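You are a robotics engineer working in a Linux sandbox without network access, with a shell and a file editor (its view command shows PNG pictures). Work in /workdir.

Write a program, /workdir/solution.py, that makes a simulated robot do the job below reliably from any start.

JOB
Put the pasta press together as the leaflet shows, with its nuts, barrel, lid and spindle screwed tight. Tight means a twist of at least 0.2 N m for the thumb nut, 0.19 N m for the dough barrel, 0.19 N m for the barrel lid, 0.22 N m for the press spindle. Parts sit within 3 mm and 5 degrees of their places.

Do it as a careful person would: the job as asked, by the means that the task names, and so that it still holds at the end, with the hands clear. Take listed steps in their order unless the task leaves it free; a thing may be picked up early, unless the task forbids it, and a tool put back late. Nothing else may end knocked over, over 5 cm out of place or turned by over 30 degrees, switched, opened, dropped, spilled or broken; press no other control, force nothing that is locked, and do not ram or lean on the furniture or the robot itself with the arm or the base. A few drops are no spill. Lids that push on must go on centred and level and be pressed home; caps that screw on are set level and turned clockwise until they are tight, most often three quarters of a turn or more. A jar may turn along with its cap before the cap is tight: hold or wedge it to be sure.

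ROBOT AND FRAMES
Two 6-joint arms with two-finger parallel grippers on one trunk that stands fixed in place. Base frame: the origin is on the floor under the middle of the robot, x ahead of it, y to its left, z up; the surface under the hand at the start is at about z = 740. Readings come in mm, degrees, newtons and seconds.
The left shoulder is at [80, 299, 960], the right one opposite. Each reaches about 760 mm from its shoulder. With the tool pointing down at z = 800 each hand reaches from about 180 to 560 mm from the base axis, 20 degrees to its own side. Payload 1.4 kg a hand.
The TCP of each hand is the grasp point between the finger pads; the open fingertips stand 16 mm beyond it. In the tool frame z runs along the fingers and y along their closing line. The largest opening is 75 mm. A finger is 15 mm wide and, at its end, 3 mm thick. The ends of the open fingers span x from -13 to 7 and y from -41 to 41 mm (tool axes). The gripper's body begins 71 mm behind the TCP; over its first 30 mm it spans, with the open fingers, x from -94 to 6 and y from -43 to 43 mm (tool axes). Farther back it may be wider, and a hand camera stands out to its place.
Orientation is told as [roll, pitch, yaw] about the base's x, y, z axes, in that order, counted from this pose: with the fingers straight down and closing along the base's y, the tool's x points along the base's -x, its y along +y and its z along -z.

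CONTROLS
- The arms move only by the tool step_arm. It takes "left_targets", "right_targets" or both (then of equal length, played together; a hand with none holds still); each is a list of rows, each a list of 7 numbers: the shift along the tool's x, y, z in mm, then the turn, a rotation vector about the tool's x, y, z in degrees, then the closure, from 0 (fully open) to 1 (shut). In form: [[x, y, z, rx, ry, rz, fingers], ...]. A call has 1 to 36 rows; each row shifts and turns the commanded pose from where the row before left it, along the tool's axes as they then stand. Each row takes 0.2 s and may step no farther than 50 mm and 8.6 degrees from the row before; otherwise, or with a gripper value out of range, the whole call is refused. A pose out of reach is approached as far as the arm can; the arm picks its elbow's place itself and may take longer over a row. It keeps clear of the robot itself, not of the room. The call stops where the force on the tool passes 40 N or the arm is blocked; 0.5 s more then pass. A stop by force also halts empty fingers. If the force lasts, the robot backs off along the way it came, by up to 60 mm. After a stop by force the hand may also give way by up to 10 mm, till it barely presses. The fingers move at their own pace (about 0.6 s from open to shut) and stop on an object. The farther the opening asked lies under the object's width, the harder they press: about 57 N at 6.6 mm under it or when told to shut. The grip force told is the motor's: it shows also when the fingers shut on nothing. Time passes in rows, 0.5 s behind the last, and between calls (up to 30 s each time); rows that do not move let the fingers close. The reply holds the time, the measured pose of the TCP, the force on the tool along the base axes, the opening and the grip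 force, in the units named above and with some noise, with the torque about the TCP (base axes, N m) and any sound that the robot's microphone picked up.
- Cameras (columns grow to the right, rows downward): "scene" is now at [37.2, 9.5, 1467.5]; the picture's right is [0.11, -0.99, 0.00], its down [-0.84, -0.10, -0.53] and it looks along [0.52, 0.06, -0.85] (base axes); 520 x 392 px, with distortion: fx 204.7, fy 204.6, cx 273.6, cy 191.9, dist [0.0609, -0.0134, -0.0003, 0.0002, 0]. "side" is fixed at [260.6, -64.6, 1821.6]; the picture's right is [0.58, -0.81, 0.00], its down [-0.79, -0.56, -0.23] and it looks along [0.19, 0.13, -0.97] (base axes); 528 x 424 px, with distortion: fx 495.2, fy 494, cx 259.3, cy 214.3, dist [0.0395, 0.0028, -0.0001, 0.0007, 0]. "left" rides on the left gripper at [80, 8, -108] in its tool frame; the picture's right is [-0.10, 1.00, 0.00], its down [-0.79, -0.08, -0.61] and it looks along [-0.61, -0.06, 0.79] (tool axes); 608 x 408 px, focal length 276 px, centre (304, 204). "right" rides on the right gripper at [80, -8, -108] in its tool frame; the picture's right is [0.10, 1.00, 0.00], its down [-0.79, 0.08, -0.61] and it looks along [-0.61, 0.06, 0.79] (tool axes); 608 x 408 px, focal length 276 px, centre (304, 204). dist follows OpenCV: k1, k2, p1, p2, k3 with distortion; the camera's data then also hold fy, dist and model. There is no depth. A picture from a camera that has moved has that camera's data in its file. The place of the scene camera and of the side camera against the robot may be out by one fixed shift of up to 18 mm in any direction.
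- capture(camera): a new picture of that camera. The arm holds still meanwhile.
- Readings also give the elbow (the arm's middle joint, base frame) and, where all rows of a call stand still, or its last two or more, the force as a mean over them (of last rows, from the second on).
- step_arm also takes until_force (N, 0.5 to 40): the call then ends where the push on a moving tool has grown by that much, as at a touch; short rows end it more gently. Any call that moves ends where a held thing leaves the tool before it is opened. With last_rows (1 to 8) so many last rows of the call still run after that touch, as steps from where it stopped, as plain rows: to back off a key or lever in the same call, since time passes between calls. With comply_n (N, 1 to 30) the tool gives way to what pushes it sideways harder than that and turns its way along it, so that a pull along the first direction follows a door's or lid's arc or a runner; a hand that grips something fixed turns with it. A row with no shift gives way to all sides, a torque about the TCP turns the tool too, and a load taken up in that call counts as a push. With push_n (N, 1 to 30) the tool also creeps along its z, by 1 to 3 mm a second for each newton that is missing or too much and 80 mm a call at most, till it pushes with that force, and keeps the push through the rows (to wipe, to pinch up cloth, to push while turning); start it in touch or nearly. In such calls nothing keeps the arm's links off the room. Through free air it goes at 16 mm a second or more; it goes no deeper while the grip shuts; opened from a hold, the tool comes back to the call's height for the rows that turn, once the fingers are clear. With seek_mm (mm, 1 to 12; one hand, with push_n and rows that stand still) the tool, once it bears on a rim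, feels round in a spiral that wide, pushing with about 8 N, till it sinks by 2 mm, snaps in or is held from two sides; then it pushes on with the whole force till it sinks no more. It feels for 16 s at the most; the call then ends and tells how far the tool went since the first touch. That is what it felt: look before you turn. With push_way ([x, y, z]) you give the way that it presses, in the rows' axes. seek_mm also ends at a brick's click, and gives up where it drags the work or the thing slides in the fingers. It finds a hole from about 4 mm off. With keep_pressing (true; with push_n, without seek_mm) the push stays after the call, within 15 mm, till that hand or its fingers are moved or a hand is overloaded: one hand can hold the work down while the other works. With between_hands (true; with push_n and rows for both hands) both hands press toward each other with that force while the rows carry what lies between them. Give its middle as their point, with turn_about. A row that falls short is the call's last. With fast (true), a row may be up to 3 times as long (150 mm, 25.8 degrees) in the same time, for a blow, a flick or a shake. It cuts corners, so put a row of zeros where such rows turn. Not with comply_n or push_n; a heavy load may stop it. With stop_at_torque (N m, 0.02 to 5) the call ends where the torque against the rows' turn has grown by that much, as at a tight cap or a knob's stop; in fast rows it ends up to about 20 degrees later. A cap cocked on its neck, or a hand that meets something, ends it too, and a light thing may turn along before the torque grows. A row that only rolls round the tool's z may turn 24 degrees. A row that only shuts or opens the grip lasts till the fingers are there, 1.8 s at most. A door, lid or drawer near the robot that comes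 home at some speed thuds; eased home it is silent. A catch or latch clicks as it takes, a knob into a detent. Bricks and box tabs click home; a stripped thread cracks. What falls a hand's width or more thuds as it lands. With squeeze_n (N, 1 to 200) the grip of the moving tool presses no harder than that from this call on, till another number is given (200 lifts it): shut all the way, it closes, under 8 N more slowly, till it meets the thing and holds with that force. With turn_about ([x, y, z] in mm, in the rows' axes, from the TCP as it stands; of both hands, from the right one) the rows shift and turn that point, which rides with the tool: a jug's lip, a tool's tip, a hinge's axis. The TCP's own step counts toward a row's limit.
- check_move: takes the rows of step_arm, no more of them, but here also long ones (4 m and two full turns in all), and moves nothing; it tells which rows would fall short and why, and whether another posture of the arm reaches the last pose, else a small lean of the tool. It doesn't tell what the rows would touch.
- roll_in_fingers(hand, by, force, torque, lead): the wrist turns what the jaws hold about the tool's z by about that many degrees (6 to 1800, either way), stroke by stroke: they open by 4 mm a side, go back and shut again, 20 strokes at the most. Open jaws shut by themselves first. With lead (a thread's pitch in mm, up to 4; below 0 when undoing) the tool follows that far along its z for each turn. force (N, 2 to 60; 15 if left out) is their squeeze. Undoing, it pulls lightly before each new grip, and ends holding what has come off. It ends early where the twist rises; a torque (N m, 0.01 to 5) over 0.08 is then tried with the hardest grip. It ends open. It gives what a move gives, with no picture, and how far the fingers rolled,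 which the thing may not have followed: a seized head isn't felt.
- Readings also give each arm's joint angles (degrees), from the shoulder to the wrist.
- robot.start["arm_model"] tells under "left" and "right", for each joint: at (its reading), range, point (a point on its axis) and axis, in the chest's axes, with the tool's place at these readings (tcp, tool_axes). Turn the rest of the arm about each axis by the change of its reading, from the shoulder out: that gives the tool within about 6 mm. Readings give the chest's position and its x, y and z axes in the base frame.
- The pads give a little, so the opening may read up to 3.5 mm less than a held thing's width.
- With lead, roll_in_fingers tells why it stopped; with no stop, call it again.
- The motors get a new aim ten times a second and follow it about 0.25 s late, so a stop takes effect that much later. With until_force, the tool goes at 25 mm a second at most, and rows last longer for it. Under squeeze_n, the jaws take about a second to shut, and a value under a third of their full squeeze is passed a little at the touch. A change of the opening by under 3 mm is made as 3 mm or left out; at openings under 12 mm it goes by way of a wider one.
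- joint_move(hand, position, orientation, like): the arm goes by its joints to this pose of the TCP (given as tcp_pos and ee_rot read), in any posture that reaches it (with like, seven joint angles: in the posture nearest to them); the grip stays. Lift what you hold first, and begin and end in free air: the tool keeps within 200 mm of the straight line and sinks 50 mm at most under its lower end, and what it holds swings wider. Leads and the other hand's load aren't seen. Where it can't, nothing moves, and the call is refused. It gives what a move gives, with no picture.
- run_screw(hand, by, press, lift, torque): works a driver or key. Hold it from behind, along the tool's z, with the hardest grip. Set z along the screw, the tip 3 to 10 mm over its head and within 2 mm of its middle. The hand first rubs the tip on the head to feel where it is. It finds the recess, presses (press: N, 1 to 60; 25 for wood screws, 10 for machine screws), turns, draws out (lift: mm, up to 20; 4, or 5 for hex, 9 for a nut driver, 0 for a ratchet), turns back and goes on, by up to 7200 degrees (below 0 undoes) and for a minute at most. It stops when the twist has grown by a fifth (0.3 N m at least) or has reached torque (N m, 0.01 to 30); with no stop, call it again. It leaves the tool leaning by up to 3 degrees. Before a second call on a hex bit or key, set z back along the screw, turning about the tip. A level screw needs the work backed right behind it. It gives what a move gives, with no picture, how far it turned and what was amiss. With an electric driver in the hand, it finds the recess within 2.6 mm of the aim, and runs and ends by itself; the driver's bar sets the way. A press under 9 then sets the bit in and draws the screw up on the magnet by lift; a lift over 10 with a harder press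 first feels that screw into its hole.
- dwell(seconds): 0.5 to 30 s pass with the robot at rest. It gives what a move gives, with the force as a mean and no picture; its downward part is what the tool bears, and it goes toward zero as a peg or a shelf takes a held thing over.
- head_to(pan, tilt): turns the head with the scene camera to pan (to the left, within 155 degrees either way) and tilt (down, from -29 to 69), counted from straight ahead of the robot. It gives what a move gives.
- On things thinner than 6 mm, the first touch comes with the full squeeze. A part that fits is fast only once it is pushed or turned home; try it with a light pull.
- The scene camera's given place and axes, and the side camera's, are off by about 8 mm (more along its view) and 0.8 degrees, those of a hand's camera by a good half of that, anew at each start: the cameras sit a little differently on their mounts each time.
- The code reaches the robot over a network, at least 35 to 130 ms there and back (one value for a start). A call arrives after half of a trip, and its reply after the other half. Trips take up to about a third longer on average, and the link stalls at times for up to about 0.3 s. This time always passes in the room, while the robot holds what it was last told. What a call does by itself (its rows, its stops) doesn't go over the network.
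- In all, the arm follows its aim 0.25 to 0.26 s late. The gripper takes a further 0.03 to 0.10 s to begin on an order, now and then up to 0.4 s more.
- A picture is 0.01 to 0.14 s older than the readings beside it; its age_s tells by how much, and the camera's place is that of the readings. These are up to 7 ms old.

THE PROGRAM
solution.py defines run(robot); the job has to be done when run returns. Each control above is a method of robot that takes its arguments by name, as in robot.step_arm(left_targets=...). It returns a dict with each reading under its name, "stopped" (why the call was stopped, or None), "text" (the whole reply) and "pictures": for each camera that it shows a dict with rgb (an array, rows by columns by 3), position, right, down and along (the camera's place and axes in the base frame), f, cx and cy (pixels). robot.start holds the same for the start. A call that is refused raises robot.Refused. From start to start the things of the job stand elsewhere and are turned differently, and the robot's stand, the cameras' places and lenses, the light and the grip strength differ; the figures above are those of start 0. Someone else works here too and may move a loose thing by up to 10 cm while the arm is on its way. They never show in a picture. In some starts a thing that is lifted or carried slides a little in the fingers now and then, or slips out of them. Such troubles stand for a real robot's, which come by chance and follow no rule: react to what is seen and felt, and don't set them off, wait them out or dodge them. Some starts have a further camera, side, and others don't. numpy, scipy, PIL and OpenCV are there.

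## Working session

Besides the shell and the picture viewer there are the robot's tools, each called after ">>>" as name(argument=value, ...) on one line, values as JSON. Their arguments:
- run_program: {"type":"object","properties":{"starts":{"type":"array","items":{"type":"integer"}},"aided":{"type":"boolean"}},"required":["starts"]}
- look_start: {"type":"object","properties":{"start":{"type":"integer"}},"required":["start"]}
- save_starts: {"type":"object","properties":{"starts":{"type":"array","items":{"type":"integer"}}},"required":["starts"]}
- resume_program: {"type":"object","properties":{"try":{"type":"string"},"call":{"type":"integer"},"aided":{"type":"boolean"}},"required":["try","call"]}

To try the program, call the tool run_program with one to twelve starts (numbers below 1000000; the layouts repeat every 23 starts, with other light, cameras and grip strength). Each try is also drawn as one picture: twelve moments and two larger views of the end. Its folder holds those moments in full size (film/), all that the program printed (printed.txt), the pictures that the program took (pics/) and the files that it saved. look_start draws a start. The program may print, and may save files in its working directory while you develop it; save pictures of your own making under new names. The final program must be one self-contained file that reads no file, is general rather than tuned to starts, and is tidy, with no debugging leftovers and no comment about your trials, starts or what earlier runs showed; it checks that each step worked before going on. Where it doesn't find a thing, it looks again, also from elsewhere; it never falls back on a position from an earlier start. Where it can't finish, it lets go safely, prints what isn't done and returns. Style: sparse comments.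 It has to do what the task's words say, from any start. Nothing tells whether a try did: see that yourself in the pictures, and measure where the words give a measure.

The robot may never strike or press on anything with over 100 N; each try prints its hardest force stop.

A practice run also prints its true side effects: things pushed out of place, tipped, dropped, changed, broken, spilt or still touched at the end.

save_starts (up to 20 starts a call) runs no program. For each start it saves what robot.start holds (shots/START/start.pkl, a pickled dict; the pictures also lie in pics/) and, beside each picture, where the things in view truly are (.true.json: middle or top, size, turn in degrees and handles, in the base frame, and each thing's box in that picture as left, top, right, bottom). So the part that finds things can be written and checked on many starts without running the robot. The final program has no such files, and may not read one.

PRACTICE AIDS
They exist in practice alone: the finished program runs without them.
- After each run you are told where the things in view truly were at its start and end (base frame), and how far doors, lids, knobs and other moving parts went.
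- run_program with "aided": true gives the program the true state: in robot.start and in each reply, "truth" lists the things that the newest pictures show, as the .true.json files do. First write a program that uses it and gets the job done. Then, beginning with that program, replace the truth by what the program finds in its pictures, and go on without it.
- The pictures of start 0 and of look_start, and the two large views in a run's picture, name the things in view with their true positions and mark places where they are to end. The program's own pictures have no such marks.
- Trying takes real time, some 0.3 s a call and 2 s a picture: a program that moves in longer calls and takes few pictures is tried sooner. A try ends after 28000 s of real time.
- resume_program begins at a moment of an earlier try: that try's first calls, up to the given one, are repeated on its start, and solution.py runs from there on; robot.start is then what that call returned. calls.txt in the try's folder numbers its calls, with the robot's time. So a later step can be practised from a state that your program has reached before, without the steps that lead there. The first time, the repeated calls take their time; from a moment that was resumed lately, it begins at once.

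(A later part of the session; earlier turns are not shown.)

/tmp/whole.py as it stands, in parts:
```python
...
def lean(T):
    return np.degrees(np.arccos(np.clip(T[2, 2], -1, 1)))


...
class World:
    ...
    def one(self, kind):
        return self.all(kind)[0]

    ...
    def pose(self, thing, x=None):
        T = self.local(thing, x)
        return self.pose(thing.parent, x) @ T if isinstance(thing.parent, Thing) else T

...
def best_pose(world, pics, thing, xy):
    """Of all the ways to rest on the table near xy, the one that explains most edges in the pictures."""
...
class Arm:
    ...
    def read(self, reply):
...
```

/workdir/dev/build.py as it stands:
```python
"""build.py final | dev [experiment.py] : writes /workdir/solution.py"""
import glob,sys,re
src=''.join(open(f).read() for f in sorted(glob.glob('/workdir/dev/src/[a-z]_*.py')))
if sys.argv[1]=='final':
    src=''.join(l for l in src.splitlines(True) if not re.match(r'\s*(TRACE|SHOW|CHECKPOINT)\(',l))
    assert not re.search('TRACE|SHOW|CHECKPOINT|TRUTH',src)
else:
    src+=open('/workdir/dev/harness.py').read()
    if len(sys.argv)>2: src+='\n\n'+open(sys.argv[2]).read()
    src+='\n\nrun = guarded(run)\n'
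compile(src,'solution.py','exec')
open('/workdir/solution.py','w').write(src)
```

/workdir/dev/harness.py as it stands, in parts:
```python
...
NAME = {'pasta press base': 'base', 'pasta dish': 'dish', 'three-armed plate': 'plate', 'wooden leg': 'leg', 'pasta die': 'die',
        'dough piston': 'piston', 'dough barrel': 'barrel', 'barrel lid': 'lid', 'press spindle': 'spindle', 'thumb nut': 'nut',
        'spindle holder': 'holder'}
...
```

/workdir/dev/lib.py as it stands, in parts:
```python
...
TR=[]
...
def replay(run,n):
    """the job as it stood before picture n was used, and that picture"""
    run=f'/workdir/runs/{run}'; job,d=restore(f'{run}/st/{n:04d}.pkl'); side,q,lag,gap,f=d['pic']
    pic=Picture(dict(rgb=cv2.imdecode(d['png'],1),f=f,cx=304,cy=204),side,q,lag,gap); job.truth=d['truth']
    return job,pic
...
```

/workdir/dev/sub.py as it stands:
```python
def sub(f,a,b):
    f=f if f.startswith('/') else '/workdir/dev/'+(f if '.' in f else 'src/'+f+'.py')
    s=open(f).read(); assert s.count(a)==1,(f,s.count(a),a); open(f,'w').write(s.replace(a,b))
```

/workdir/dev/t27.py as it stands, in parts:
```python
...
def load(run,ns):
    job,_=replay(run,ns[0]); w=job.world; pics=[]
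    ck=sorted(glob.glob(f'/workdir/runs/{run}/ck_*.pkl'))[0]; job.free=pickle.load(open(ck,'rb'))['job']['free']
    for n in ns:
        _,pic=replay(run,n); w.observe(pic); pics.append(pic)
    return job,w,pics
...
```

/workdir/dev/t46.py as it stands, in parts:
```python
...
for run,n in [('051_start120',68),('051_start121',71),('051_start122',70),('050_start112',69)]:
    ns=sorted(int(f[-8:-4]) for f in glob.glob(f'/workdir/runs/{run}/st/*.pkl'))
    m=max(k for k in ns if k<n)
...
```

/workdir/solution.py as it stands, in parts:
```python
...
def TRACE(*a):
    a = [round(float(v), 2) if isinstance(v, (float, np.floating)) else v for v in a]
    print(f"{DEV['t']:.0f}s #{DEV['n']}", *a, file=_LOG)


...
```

>>> run_program(starts=[120,122,124,126], aided=true)

```text
start 120: the program ran to its end; ended at 228 s after 113 calls; force stops 0; side effects: none; picture: runs/052_start120/film.png
truly, at the start (base frame, mm): pasta press base middle [520.0, -19.0, 787.0], turned -89.0 degrees; pasta dish middle [522.0, 347.0, 753.0], turned 10.0 degrees; three-armed plate middle [645.0, -216.0, 749.0], turned -86.0 degrees; wooden leg middle [345.0, -135.0, 770.0], turned -58.0 degrees; wooden leg middle [495.0, -211.0, 770.0], turned -118.0 degrees; wooden leg middle [537.0, -143.0, 770.0], turned -24.0 degrees; pasta die middle [408.0, 126.0, 749.0], turned 35.0 degrees; dough piston middle [658.0, 56.0, 761.0], turned 170.0 degrees; dough barrel middle [528.0, 225.0, 778.0], turned -5.0 degrees; barrel lid middle [661.0, 302.0, 751.0], turned 166.0 degrees; press spindle middle [387.0, -368.0, 767.0], turned 114.0 degrees; thumb nut middle [421.0, -464.0, 747.0], turned -34.0 degrees; thumb nut middle [380.0, -206.0, 747.0], turned -32.0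 degrees; thumb nut middle [439.0, -169.0, 747.0], turned 22.0 degrees; spindle holder middle [525.0, -365.0, 755.0], turned -90.0 degrees
truly, at the end (base frame, mm): pasta press base middle [520.0, -19.0, 787.0], turned -89.0 degrees; pasta dish middle [522.0, 347.0, 753.0], turned 10.0 degrees; three-armed plate middle [645.0, -216.0, 749.0], turned -86.0 degrees; wooden leg middle [345.0, -135.0, 770.0], turned -58.0 degrees; wooden leg middle [495.0, -211.0, 770.0], turned -118.0 degrees; wooden leg middle [537.0, -143.0, 770.0], turned -24.0 degrees; pasta die middle [421.0, 162.0, 749.0], turned -85.0 degrees; dough piston middle [658.0, 56.0, 761.0], turned 170.0 degrees; dough barrel middle [528.0, 225.0, 778.0], turned -5.0 degrees; barrel lid middle [661.0, 302.0, 751.0], turned 166.0 degrees; press spindle middle [387.0, -368.0, 767.0], turned 114.0 degrees; thumb nut middle [421.0, -464.0, 747.0], turned -34.0 degrees; thumb nut middle [380.0, -206.0, 747.0], turned -32.0 degrees; thumb nut middle [439.0, -169.0, 747.0], turned 22.0 degrees; spindle holder middle [525.0, -365.0, 755.0], turned -90.0 degrees; fine juice sieve middle [500.0, -685.0, 753.0], turned -90.0 degrees
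Setback: test
die 180 before [180] after [180]

start 122: the program ran to its end; ended at 322 s after 161 calls; force stops 0; side effects: none; picture: runs/052_start122/film.png
truly, at the start (base frame, mm): pasta press base middle [520.0, 70.0, 787.0], turned -90.0 degrees; pasta dish middle [353.0, 65.0, 753.0], turned -85.0 degrees; three-armed plate middle [552.0, -142.0, 749.0], turned -87.0 degrees; wooden leg middle [647.0, -34.0, 770.0], turned 94.0 degrees; wooden leg middle [470.0, -342.0, 770.0], turned -16.0 degrees; wooden leg middle [698.0, -205.0, 770.0], turned 152.0 degrees; pasta die middle [350.0, 269.0, 749.0], turned -176.0 degrees; dough piston middle [444.0, 203.0, 761.0], turned 62.0 degrees; dough barrel middle [633.0, 249.0, 778.0], turned 140.0 degrees; barrel lid middle [566.0, 353.0, 751.0], turned -148.0 degrees; press spindle middle [271.0, -105.0, 767.0], turned 128.0 degrees; thumb nut middle [380.0, -108.0, 747.0], turned 176.0 degrees; thumb nut middle [292.0, -280.0, 747.0], turned -134.0 degrees; thumb nut middle [678.0, -276.0, 747.0], turned -42.0 degrees; fine juice sieve middle [500.0, -585.0, 753.0], turned -90.0 degrees; small reamer cone middle [565.0, -445.0, 760.0], turned -90.0 degrees
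truly, at the end (base frame, mm): pasta press base middle [520.0, 70.0, 787.0], turned -90.0 degrees; pasta dish middle [353.0, 65.0, 753.0], turned -85.0 degrees; three-armed plate middle [552.0, -142.0, 749.0], turned -87.0 degrees; wooden leg middle [647.0, -34.0, 770.0], turned 94.0 degrees; wooden leg middle [470.0, -342.0, 770.0], turned -16.0 degrees; wooden leg middle [698.0, -205.0, 770.0], turned 152.0 degrees; pasta die middle [419.0, 409.0, 749.0], turned -109.0 degrees; dough piston middle [444.0, 203.0, 761.0], turned 62.0 degrees; dough barrel middle [633.0, 249.0, 778.0], turned 140.0 degrees; barrel lid middle [566.0, 353.0, 751.0], turned -148.0 degrees; press spindle middle [271.0, -105.0, 767.0], turned 128.0 degrees; thumb nut middle [380.0, -108.0, 747.0], turned 176.0 degrees; thumb nut middle [292.0, -280.0, 747.0], turned -134.0 degrees; thumb nut middle [678.0, -276.0, 747.0], turned -42.0 degrees; fine juice sieve middle [500.0, -585.0, 753.0], turned -90.0 degrees; small reamer cone middle [565.0, -445.0, 760.0], turned -90.0 degrees
Setback: test
die 180 before [180] after [0]

start 124: the program ran to its end; ended at 328 s after 152 calls; force stops 0; side effects: none; picture: runs/052_start124/film.png
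truly, at the start (base frame, mm): pasta press base middle [559.0, 28.0, 787.0], turned -86.0 degrees; pasta dish middle [455.0, 199.0, 753.0], turned 104.0 degrees; three-armed plate middle [652.0, -152.0, 749.0], turned -90.0 degrees; wooden leg middle [489.0, -172.0, 770.0], turned 34.0 degrees; wooden leg middle [628.0, -260.0, 770.0], turned 122.0 degrees; wooden leg middle [340.0, 50.0, 770.0], turned -91.0 degrees; pasta die middle [272.0, 91.0, 749.0], turned -42.0 degrees; dough piston middle [579.0, 219.0, 761.0], turned -116.0 degrees; dough barrel middle [707.0, 366.0, 778.0], turned 105.0 degrees; barrel lid middle [441.0, 332.0, 751.0], turned -53.0 degrees; press spindle middle [462.0, -273.0, 767.0], turned 120.0 degrees; thumb nut middle [444.0, -384.0, 747.0], turned -100.0 degrees; thumb nut middle [411.0, 46.0, 747.0], turned 131.0 degrees; thumb nut middle [490.0, -95.0, 747.0], turned 152.0 degrees; spindle holder middle [525.0, -315.0, 755.0], turned -90.0 degrees; small reamer cone middle [565.0, -495.0, 760.0], turned -90.0 degrees
truly, at the end (base frame, mm): pasta press base middle [559.0, 28.0, 787.0], turned -86.0 degrees; pasta dish middle [455.0, 199.0, 753.0], turned 104.0 degrees; three-armed plate middle [652.0, -152.0, 749.0], turned -90.0 degrees; wooden leg middle [489.0, -172.0, 770.0], turned 34.0 degrees; wooden leg middle [628.0, -260.0, 770.0], turned 122.0 degrees; wooden leg middle [340.0, 50.0, 770.0], turned -91.0 degrees; pasta die middle [272.0, 91.0, 749.0], turned -42.0 degrees; dough piston middle [579.0, 219.0, 761.0], turned -116.0 degrees; dough barrel middle [707.0, 366.0, 778.0], turned 105.0 degrees; barrel lid middle [441.0, 332.0, 751.0], turned -53.0 degrees; press spindle middle [385.0, -66.0, 767.0],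 turned -116.0 degrees; thumb nut middle [444.0, -384.0, 747.0], turned -100.0 degrees; thumb nut middle [411.0, 46.0, 747.0], turned 131.0 degrees; thumb nut middle [490.0, -95.0, 747.0], turned 152.0 degrees; spindle holder middle [525.0, -315.0, 755.0], turned -90.0 degrees; fine juice sieve middle [500.0, -635.0, 753.0], turned -90.0 degrees
Setback: test
spindle 90 before [180] after [0]

start 126: the program ran to its end; ended at 374 s after 185 calls; force stops 0; side effects: none; picture: runs/052_start126/film.png
truly, at the start (base frame, mm): pasta press base middle [618.0, 3.0, 787.0], turned -177.0 degrees; pasta dish middle [418.0, 202.0, 753.0], turned 129.0 degrees; three-armed plate middle [530.0, -203.0, 749.0], turned -90.0 degrees; wooden leg middle [734.0, -332.0, 770.0], turned 74.0 degrees; wooden leg middle [420.0, -115.0, 770.0], turned -172.0 degrees; wooden leg middle [387.0, -312.0, 770.0], turned 81.0 degrees; pasta die middle [468.0, 65.0, 749.0], turned -164.0 degrees; dough piston middle [362.0, 19.0, 761.0], turned -109.0 degrees; dough barrel middle [666.0, 184.0, 778.0], turned 25.0 degrees; barrel lid middle [611.0, 339.0, 751.0], turned -161.0 degrees; press spindle middle [449.0, -384.0, 767.0], turned 32.0 degrees; thumb nut middle [299.0, -66.0, 747.0], turned -61.0 degrees; thumb nut middle [380.0, -54.0, 747.0], turned 57.0 degrees; thumb nut middle [489.0, -57.0, 747.0], turned -153.0 degrees; spindle holder middle [525.0, -365.0, 755.0], turned -90.0 degrees; small reamer cone middle [565.0, -545.0, 760.0], turned -90.0 degrees
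truly, at the end (base frame, mm): pasta press base middle [618.0, 3.0, 787.0], turned -177.0 degrees; pasta dish middle [418.0, 202.0, 753.0], turned 129.0 degrees; three-armed plate middle [530.0, -203.0, 749.0], turned -90.0 degrees; wooden leg middle [734.0, -332.0, 770.0], turned 74.0 degrees; wooden leg middle [420.0, -115.0, 770.0], turned -172.0 degrees; wooden leg middle [387.0, -312.0, 770.0], turned 81.0 degrees; pasta die middle [282.0, 72.0, 749.0], turned 160.0 degrees; dough piston middle [362.0, 19.0, 761.0], turned -109.0 degrees; dough barrel middle [666.0, 184.0, 778.0], turned 25.0 degrees; barrel lid middle [611.0, 339.0, 751.0], turned -161.0 degrees; press spindle middle [449.0, -384.0, 767.0], turned 32.0 degrees; thumb nut middle [299.0, -66.0, 747.0], turned -61.0 degrees; thumb nut middle [380.0, -54.0, 747.0], turned 57.0 degrees; thumb nut middle [489.0, -57.0, 747.0], turned -153.0 degrees; spindle holder middle [525.0, -365.0, 755.0], turned -90.0 degrees; fine juice sieve middle [500.0, -685.0, 753.0], turned -90.0 degrees
Setback: test
die 180 before [180] after [0]
```

```bash
cd /workdir/dev; cat > e.py <<'E'
from sub import sub
sub('d_finding','''    if thing.kind == "die" and 45 < lean(best) < 155:
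''','''    if thing.kind == "die":
''')
E
python e.py; cat > t48.py <<'E'
from t27 import *
import re
for f in sorted(glob.glob('/workdir/runs/0[345]*/out.txt')):
    run=f.split('/')[-2]; lines=open(f).read().splitlines()
    have=sorted(int(g[-8:-4]) for g in glob.glob(f'/workdir/runs/{run}/st/*.pkl'))
    for l in lines:
        m=re.match(r'\d+s #(\d+) examined die',l)
        if m and have:
            n=int(m[1]); ns=[k for k in have if k<=n][-3:]
            try:
                job,w,pics=load(run,ns); t=w.one('die'); xy=w.pose(t)[:2,3]; t.known=False; TR.clear()
                T=best_pose(w,pics,t,xy); job,_=replay(run,n)
                print(run,n,TR[0][1],np.array(TR[1][1]).sum(1),'lean',round(lean(T)),'truth',[u['tilt'] for u in job.truth if NAME.get(u['name'])=='die'],flush=True)
            except Exception as e: print(run,n,repr(e))
E
timeout 570 python t48.py
```

```text
036_start95 87 [(0, 195), (90, -39), (180, 206)] [ 0. -1.] lean 180 truth [180]
036_start96 80 [(0, -47), (90, 149), (180, -36)] [-0.21  0.62] lean 90 truth [90]
036_start96 113 FileNotFoundError(2, 'No such file or directory')
036_start96 116 [(0, 55), (90, -40), (180, 59)] [ 0.   -0.63] lean 180 truth [180]
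037_start113 624 [(0, 211), (90, -30), (180, 201)] [1.64 0.  ] lean 0 truth [0]
039_start118 536 [(0, 88), (90, -46), (180, 79)] [0.61 0.  ] lean 0 truth [0]
039_start121 606 [(0, 222), (90, -37), (180, 207)] [1.62 0.  ] lean 0 truth [0]
039_start124 77 [(0, 221), (90, 8), (180, 205)] [1.59 0.  ] lean 0 truth [0]
050_start112 73 [(0, -51), (90, 26), (180, -42)] [0.   1.74] lean 90 truth [90]
050_start112 87 [(0, -54), (90, 27), (180, -40)] [1.66 0.  ] lean 90 truth [90]
050_start112 110 [(0, 198), (90, -32), (180, 180)] [1.63 0.  ] lean 0 truth [0]
051_start120 72 [(0, -59), (90, 86), (180, -43)] [-0.39  0.43] lean 90 truth [90]
051_start120 106 [(0, 222), (90, -37), (180, 200)] [1.46 0.  ] lean 0 truth [0]
051_start120 120 [(0, 204), (90, -25), (180, 189)] [0.89 0.  ] lean 0 truth [0]
051_start121 75 [(0, -68), (90, 91), (180, -56)] [0.46 0.  ] lean 90 truth [90]
051_start121 87 [(0, -66), (90, 88), (180, -55)] [0.   0.57] lean 90 truth [90]
051_start121 112 [(0, 215), (90, -32), (180, 202)] [1.6 0. ] lean 0 truth [0]
051_start121 130 [(0, 210), (90, -35), (180, 202)] [1.59 0.  ] lean 0 truth [0]
051_start122 74 [(0, -54), (90, 111), (180, -40)] [-0.68  0.  ] lean 90 truth [90]
051_start122 100 [(0, 199), (90, -34), (180, 178)] [1.51 0.  ] lean 0 truth [0]
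051_start122 114 [(0, 198), (90, -44), (180, 180)] [1.52 0.  ] lean 0 truth [0]
052_start120 74 [(0, -59), (90, 72), (180, -43)] [-0.37  0.48] lean 90 truth [90]
052_start120 99 [(0, 194), (90, -33), (180, 200)] [ 0.   -0.98] lean 180 truth [180]
052_start120 113 [(0, 196), (90, -31), (180, 195)] [-0.97  0.  ] lean 180 truth [180]
052_start122 73 [(0, -53), (90, 148), (180, -39)] [-0.76  0.  ] lean 90 truth [90]
052_start122 97 [(0, 179), (90, -48), (180, 182)] [ 0. -1.] lean 180 truth [180]
052_start122 111 [(0, 183), (90, -47), (180, 183)] [ 0.   -1.01] lean 180 truth [180]
052_start122 136 [(0, -75), (90, 60), (180, -62)] [-0.02  0.15] lean 90 truth [90]
052_start122 161 [(0, 205), (90, -41), (180, 184)] [1.52 0.  ] lean 0 truth [0]
052_start126 80 [(0, -39), (90, 160), (180, -22)] [ 1.01 -0.12] lean 90 truth [90]
052_start126 112 [(0, 198), (90, -5), (180, 203)] [ 0.   -1.11] lean 180 truth [180]
052_start126 126 [(0, 196), (90, 8), (180, 205)] [ 0.   -1.12] lean 180 truth [180]
052_start126 155 [(0, -62), (90, 71), (180, -50)] [ 0.   -0.26] lean 90 truth [90]
052_start126 185 [(0, 217), (90, -23), (180, 196)] [1.61 0.  ] lean 0 truth [0]
```

```bash
cd /workdir/dev; cat src/e_arm.py; python build.py final; python lint.py; wc ../solution.py
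```

```text
# ---------------------------------------------------------------- clearance

@cache
def gripper_balls(gap):
    """Balls (x, y, z, radius) in the tool frame that fill the fingers, the gripper's body and the camera."""
    balls = []
    for z in (14.5, 9, 3, -4, -12, -21, -31, -42, -54):
        radius = np.interp(-z, [-15, 16, 53], [1.5, 3.2, 11.5])
        far = np.interp(-z, [-16.5, 2, 48, 64], [-3, -18, -48, -58])
        count = int((8 - far) / max(1.6 * radius, 6)) + 2
        balls += [(x, s * (gap / 2 + radius), z, radius)
                  for x in np.linspace(far + radius, 8 - radius, count) for s in (1, -1)]
    wide = max(gap / 2 + 24, 45) - 16
    balls += [(x, y, z, 17) for x in (-8, -32, -56, -79) for y in np.linspace(-wide, wide, 5) for z in (-80, -98)]
    balls += [(-44, 0, z, 42) for z in (-125, -160)] + [(20, 0, -115, 18), (48, 0, -120, 22)]
    balls += [(76, y, -116, 25) for y in (-14, 0, 14)]
    return np.array(balls)


def part_balls(shape, T):
    rims = [np.c_[circle(outer, int(np.clip(outer / 1.5, 6, 24))) + [x, y], np.zeros(int(np.clip(outer / 1.5, 6, 24)))]
            + [0, 0, z] for x, y, _, outer, foot, top in shape.tubes for z in (foot, top)]
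    points = apply(T, np.vstack(rims))
    return np.c_[points, np.zeros(len(points))]


# The robot's own stand, neck and shoulders.
BODY = [(-9831, 0, 0, 10000, 0, 861), (-60, 0, 0, 130, 0, 1500), (60, 300, 0, 65, 0, 1000), (60, -300, 0, 65, 0, 1000)]


def obstacles(world, but=()):
    """The things that are not held, as upright tubes in the base frame."""
    tubes = BODY + world.strangers
    for thing in world.things:
        if thing.known and thing not in but and thing.parent not in (1, -1):
            tubes += tubes_at(thing.shape, world.pose(thing))
    return np.array(tubes).reshape(-1, 6)


def clearance(balls, tubes):
    low, high = balls[:, :3].min(0) - 50, balls[:, :3].max(0) + 50
    tubes = tubes[(tubes[:, :2] + tubes[:, 3:4] > low[:2]).all(1) & (tubes[:, :2] - tubes[:, 3:4] < high[:2]).all(1)]
    balls = balls[balls[:, 2] - balls[:, 3] < tubes[:, 5].max(initial=0) + 30]
    if not len(balls):
        return 999.0
    r = norm(balls[:, None, :2] - tubes[:, :2], axis=2)
    across = np.maximum(r - tubes[:, 3], np.where(tubes[:, 2] > 0, tubes[:, 2] - r, -999))
    along = np.maximum(tubes[:, 4] - balls[:, 2:3], balls[:, 2:3] - tubes[:, 5])
    apart = np.hypot(np.maximum(across, 0), np.maximum(along, 0)) + np.minimum(np.maximum(across, along), 0)
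    return (apart - balls[:, 3:]).min()


def between(A, B, share):
    return frame(turn(share * turn_of(B[:3, :3] @ A[:3, :3].T)) @ A[:3, :3], (1 - share) * A[:3, 3] + share * B[:3, 3])


def raised(T, by):
    return shift(0, 0, by) @ T


def backed(T, by):
    """The tool's frame drawn back along its fingers and, the more it leans, upward."""
    return raised(T @ shift(0, 0, -by), .4 * by * norm(T[:2, 2]))


def spun(T, axis, angle):
    """The frame T turned clockwise about an upright axis."""
    return shift(*axis[:2], 0) @ frame(rz(-angle)) @ shift(*-axis[:2], 0) @ T


# ---------------------------------------------------------------- moving an arm

class Arm:
    """Moves one arm in true coordinates and works against its joints' friction."""
    PULSE_GAIN = np.array([.6, .75, .6, .55, .45, .5])
    TRAIL = np.array([.3, 1.3, 1.05, 1.4, 1.05, .95])  # how far a moving joint trails its command
    GIVE = np.array([0, .025, .07, .31, .31, .31])  # degrees for each N mm of load per degree
    WEIGHTS = dict(plate=3.5, nut=.5, die=1.5, barrel=2.5, lid=.8, spindle=1.5, dish=.5, piston=.4, leg=.1)

    def __init__(self, rig, name):
        self.rig, self.world, self.name, self.side = rig, rig.world, name, SIDES[name]
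        self.breakaway = np.array([1.05, 2.3, 1.7, 1.8, 1.55, 1.4])  # the pulse that just moves a resting joint
        self.opening, self.held, self.taken_by = 75.0, None, None
        self.q = self.aim = self.gap = self.moment = None

    def read(self, reply):
        R = Rotation.from_euler("xyz", reply[self.name + "_ee_rot"], degrees=True).as_matrix() @ DOWN
        q = inverse(self.side, frame(R, reply[self.name + "_tcp_pos"]))
        if q is None or q[2] < BEND + 8:
            j = reply[self.name + "_joint angles"]
            q = np.array([-self.side * j[0], j[1], j[3], j[4], self.side * (90 - j[5]), -self.side * j[6]])
        self.q, self.gap, self.moment = q, reply[self.name + "_finger_gap"], np.array(reply[self.name + "_moment"])
        if self.aim is None:
            self.aim = q

    def tool(self):
        return self.world.tool(self.side, self.q, self.q - self.aim)

    def joints(self, T, lag=np.zeros(6), rounds=3):
        """The readings at which the tool truly is at T; None out of reach."""
        near = T @ inv(self.tool()) @ forward(self.side, self.q)
        for _ in range(rounds):
            q = inverse(self.side, near)
            if q is None:
                return None
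            near = near @ inv(self.world.tool(self.side, q, lag)) @ T
        return inverse(self.side, near)

    def holding(self, q):
        """The command at which the joints rest at q."""
        if self.held:
            middle = apply(self.world.local(self.held), UP * self.held.shape.height / 2)
            q = q + self.GIVE * self.WEIGHTS[self.held.kind] * self.rates(middle, q)[2]
        return q - [0, .3, .15, 0, 0, 0]

    @staticmethod
    def drag(q):
        """The shoulder's friction grows as the arm stretches out."""
        return np.eye(6)[1] * 1.1 * (levers(q)[0] - .7)

    def balls(self, q, T, gap, load=None):
        elbow, first, second, nominal = links(self.side, q)
        own = gripper_balls(round(gap))
        limb = [first + k * (elbow - first) for k in (0, .2, .4, .7)] + [second]
        balls = [np.c_[apply(T, own[:, :3]), own[:, 3]], np.c_[apply(T @ inv(nominal), limb), np.full(5, 48)]]
        if load:
            balls.append(part_balls(load.shape, T @ self.world.local(load)))
        return np.vstack(balls)

    def row_count(self, start, end, most=7.8):
        D = inv(forward(self.side, start)) @ forward(self.side, end)
        return int(max(norm(D[:3, 3]) / 44, norm(turn_of(D[:3, :3])) / most, abs(end - start).max() / most)) + 1

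    def send(self, aims, opening=None, **options):
        """Plays joint aims, a row each unless they lie too far apart. Returns why it stopped, if it did.

        A new opening is set first, with the arm at rest. A pure roll gives a stop on torque its axis."""
        rows, lead = [], [self.aim + np.eye(6)[5]] * ("stop_at_torque" in options)
        for i, aim in enumerate(lead + [self.holding(self.q)] * 2 * (opening is not None) + list(aims)):
            if i == len(lead) + 1 and opening is not None:
                self.opening = opening
            aim = np.clip(aim, LOWEST - 1.7, HIGHEST + 1.7)
            count = self.row_count(self.aim, aim, 20 if options.get("fast") else 7.8)
            for q in np.linspace(self.aim, aim, count + 1)[1:]:
                D, self.aim = inv(forward(self.side, self.aim)) @ forward(self.side, q), q
                rows.append([*map(float, D[:3, 3]), *map(float, turn_of(D[:3, :3])), 1 - self.opening / 75])
        for i in range(0, len(rows), 36):
            reply = self.rig.call("step_arm", **{self.name + "_targets": rows[i:i + 36]}, **options)
            stopped = reply["stopped"] or ("out of reach" in reply["text"] and "out of reach")
            if stopped:
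                TRACE("send stopped", [line for line in reply["text"].splitlines() if "reach" in line], self.force, self.moment)
                self.sync()
                return stopped
        return None

    def sync(self):
        """Makes the commanded pose known again; any stop resets it, for both arms."""
        for _ in range(5):
            self.aim = np.clip(self.q, LOWEST, HIGHEST)
            T = forward(self.side, self.aim)
            angles = Rotation.from_matrix(T[:3, :3] @ DOWN).as_euler("xyz", degrees=True)
            try:
                self.rig.call("joint_move", hand=self.name, position=T[:3, 3].tolist(), orientation=angles.tolist())
                return
            except Setback:  # too near the robot itself
                away = [*map(float, T[:3, :3].T @ [9, 0, 18]), 0, 0, 0, 1 - self.opening / 75]
                self.rig.call("step_arm", **{self.name + "_targets": [away]})
        raise Setback(f"the {self.name} arm is stuck")

    def follow(self, path, **options):
        """Goes through joint readings, each joint led by as much as it trails. Tells if the twist stopped it."""
        for _ in range(2):
            aims, at, ways = [], self.q, np.zeros(6)
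            for q in path:
                ways = np.where(abs(q - at) > .04, np.sign(q - at), ways)
                aims.append(self.holding(q) + ways * (self.TRAIL + self.drag(q)))
                at = q
            stopped = self.send(aims + aims[-1:], **options)
            if not stopped or "stop_at_torque" in options and "torque" in stopped:
                return bool(stopped)
            if stopped != "out of reach":
                break
            path = path[np.argmin([norm(q - self.q) for q in path]):]
        raise Setback(f"the {self.name} arm was stopped: {stopped}")

    def line(self, start, goal, step):
        D = inv(start) @ goal
        count = int(max(norm(D[:3, 3]) / step, norm(turn_of(D[:3, :3])) / 7)) + 1
        return [self.near(between(start, goal, k / count)) for k in range(1, count + 1)]

    def arc(self, start, axis, angle, step):
        """Joint readings that turn the tool clockwise about an upright axis, beginning gently."""
        angles = np.cumsum(np.minimum(5 * np.arange(1, 40), step))
        angles = np.sign(angle) * np.r_[angles[angles < abs(angle) - 2], abs(angle)]
        return [self.near(spun(start, axis, a)) for a in angles]

    def glide(self, goal, step=15):
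        self.follow(self.line(self.tool(), goal, step))

    def near(self, T):
        """Joint readings for T or, out of reach, for a pose drawn in and leaning forward, or else the nearest."""
        def miss(q):
            M = self.world.tool(self.side, q, np.zeros(6))
            return np.r_[M[:3, 3] - T[:3, 3], 2 * turn_of(M[:3, :3] @ T[:3, :3].T)]

        out = rz(heading(T[:3, 3] - shoulder(self.side)))
        for k in range(25):
            q = self.joints(frame(out @ ry(-2 * k) @ out.T @ T[:3, :3], T[:3, 3] - 4 * k * out[:, 0]), rounds=2)
            if spare(q) > 0:
                return q
        return least_squares(miss, np.clip(self.q, LOWEST + 1, HIGHEST - 1), bounds=(LOWEST, HIGHEST), ftol=1e-3).x

    def travel(self, goal):
        """Goes up, across and down to the goal, clear of all that is known."""
        def column(T, top):
            count = int(np.ceil((top - T[2, 3]) / 30))
            return [self.near(raised(T, by)) for by in np.linspace(0, top - T[2, 3], count + 1)]

        start, tubes, best = self.tool(), np.vstack([obstacles(self.world), (0, 0, 0, 2000, 0, TABLE - 12)]), None
        for rise in (0, 25, 50, 80, 110, 145, 180, 220):
            top = min(max(start[2, 3], goal[2, 3]) + rise, 1060)
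            up, down = column(start, max(top, start[2, 3])), column(goal, max(top, goal[2, 3]))[::-1]
            way = norm(forward(self.side, up[-1])[:3, 3] - forward(self.side, down[0])[:3, 3])
            count = int(max(way / 14, abs(up[-1] - down[0]).max() / 4)) + 1
            room = min(clearance(self.balls(q, self.world.tool(self.side, q, np.zeros(6)),
                                            max(self.gap, self.opening), self.held), tubes)
                       for q in np.linspace(up[-1], down[0], count + 1))
            if best is None or room > best[0]:
                best = room, up[1:] + list(np.linspace(up[-1], down[0], count // 3 + 2)[1:]) + down[1:]
            if room > 20 or (room > 3 and way < 15 and count < 3):
                break
        self.follow(best[1])

    def rates(self, point, q):
        """How a point on the tool and the tool's axes move with each joint."""
        T = forward(self.side, q)
        moved = [forward(self.side, q + .1 * unit) for unit in np.eye(6)]
        return np.array([np.r_[apply(M, point) - apply(T, point), turn_of(M[:3, :3] @ T[:3, :3].T)] for M in moved]).T * 10

    def pulse(self, change):
        """Moves joints by a fraction of a degree with a one-row pulse, and leaves them at rest."""
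        before, wanted = self.q, abs(change) > .05
        size = np.sign(change) * wanted * (self.breakaway + self.drag(before) + np.minimum(abs(change) / self.PULSE_GAIN, 3))
        rest = self.holding(before)
        aims = [rest + size, rest + change * wanted]
        if self.row_count(self.aim, aims[0]) + self.row_count(*aims) > 2:
            aims = [rest]
            for joints in ([1, 1, 0, 0, 0, 0], [0, 0, 1, 0, 1, 0], [0, 0, 0, 1, 0, 1]):
                aims += [aims[-1] + size * joints, aims[-1] + change * wanted * joints]
        if self.send(aims) not in (None, "out of reach"):
            raise Setback(f"the {self.name} arm was stopped")
        excess = ((self.q - before) * np.sign(change) - abs(change)) / (abs(change) + .25)
        self.breakaway = np.clip(self.breakaway - .3 * wanted * np.clip(excess, -1, 1), .8, 3)

    def settle(self, goal, point=(0, 0, 0), across=1.0, along=1.5, twist=3.0, tilt=1.2, tries=7, dip=0):
        """Brings a point on the tool to where it is with the tool at goal, or so that a dip will."""
        limits = np.array([across, across, along, tilt, tilt, twist])
        for _ in range(tries):
            T, J = self.tool(), self.rates(point, self.q)
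            error = np.r_[apply(goal, point) - apply(T, point), turn_of(goal[:3, :3] @ T[:3, :3].T)]
            if dip:
                error[:2] -= J[:2, 1] * error[2] / J[2, 1]
                error[2:] -= J[2:, 1] * -dip / J[2, 1]
            TRACE("settle", error)
            if max(norm(error[:2]) / across, *(abs(error[2:]) / limits[2:])) < 1:
                return True
            weighted, effort = J / limits[:, None], np.diag([3, 1.5, 1.8, .8, .5, .5]) ** 2
            change = np.linalg.solve(weighted.T @ weighted + effort / max(1, norm(error / limits) / 3) ** 2,
                                     weighted.T @ (error / limits))
            if abs(change).max() > 1.5:
                self.follow([self.q + change])
            else:
                self.pulse(change)
        return False

    def dip(self, depth):
        """Lowers the tool by the shoulder joint alone; the other joints rest in their friction."""
        change = np.eye(6)[1] * -depth / self.rates((0, 0, 0), self.q)[2, 1]
        self.follow(np.linspace(self.q, self.q + change, int(abs(depth) / 3) + 2)[1:])

    def relax(self):
        """Takes the command back to where the arm stands."""
        self.send([self.holding(self.q)] * 2)

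    def grip(self, opening):
        self.send([], opening)

    def grips(self, slack=4.5):
        """Whether the shut fingers stand as far apart as the thing that they came for is wide."""
        return max(self.taken_by.hold.width - slack, 1) < self.gap < self.taken_by.hold.width + 3

    def look(self):
        shot = self.rig.call("capture", camera=self.name)["pictures"][self.name]
        return Picture(shot, self.side, self.q, self.q - self.aim, self.gap)


class Rig:
    def __init__(self, robot):
        self.robot, self.world = robot, World()
        self.arms = [Arm(self, name) for name in SIDES]
        for arm in self.arms:
            arm.read(robot.start)

    def call(self, control, **arguments):
        try:
            reply = getattr(self.robot, control)(**arguments)
        except self.robot.Refused as refusal:
            raise Setback(f"{control} was refused: {refusal}") from refusal
        if "left_tcp_pos" in reply:
            for arm in self.arms:
                arm.read(reply)
        return reply
once: ['run']
attrs never read set()
long []
  2201  13772 106554 ../solution.py
```

```bash
cd /workdir/dev; cp ../solution.py solution_053.py; python -c "
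import ast;ast.parse(open('/workdir/solution.py').read())"; grep -c "TRACE\|truth" ../solution.py; timeout 400 python fake.py 3 0.03 2>&1 | tail -12
```

```text
0
Setback: the leg is not where it was
Setback: the leg slipped out
Setback: the plate slipped out
Setback: the fingers missed the spindle
The pasta press is put together.
sim time 1062
```

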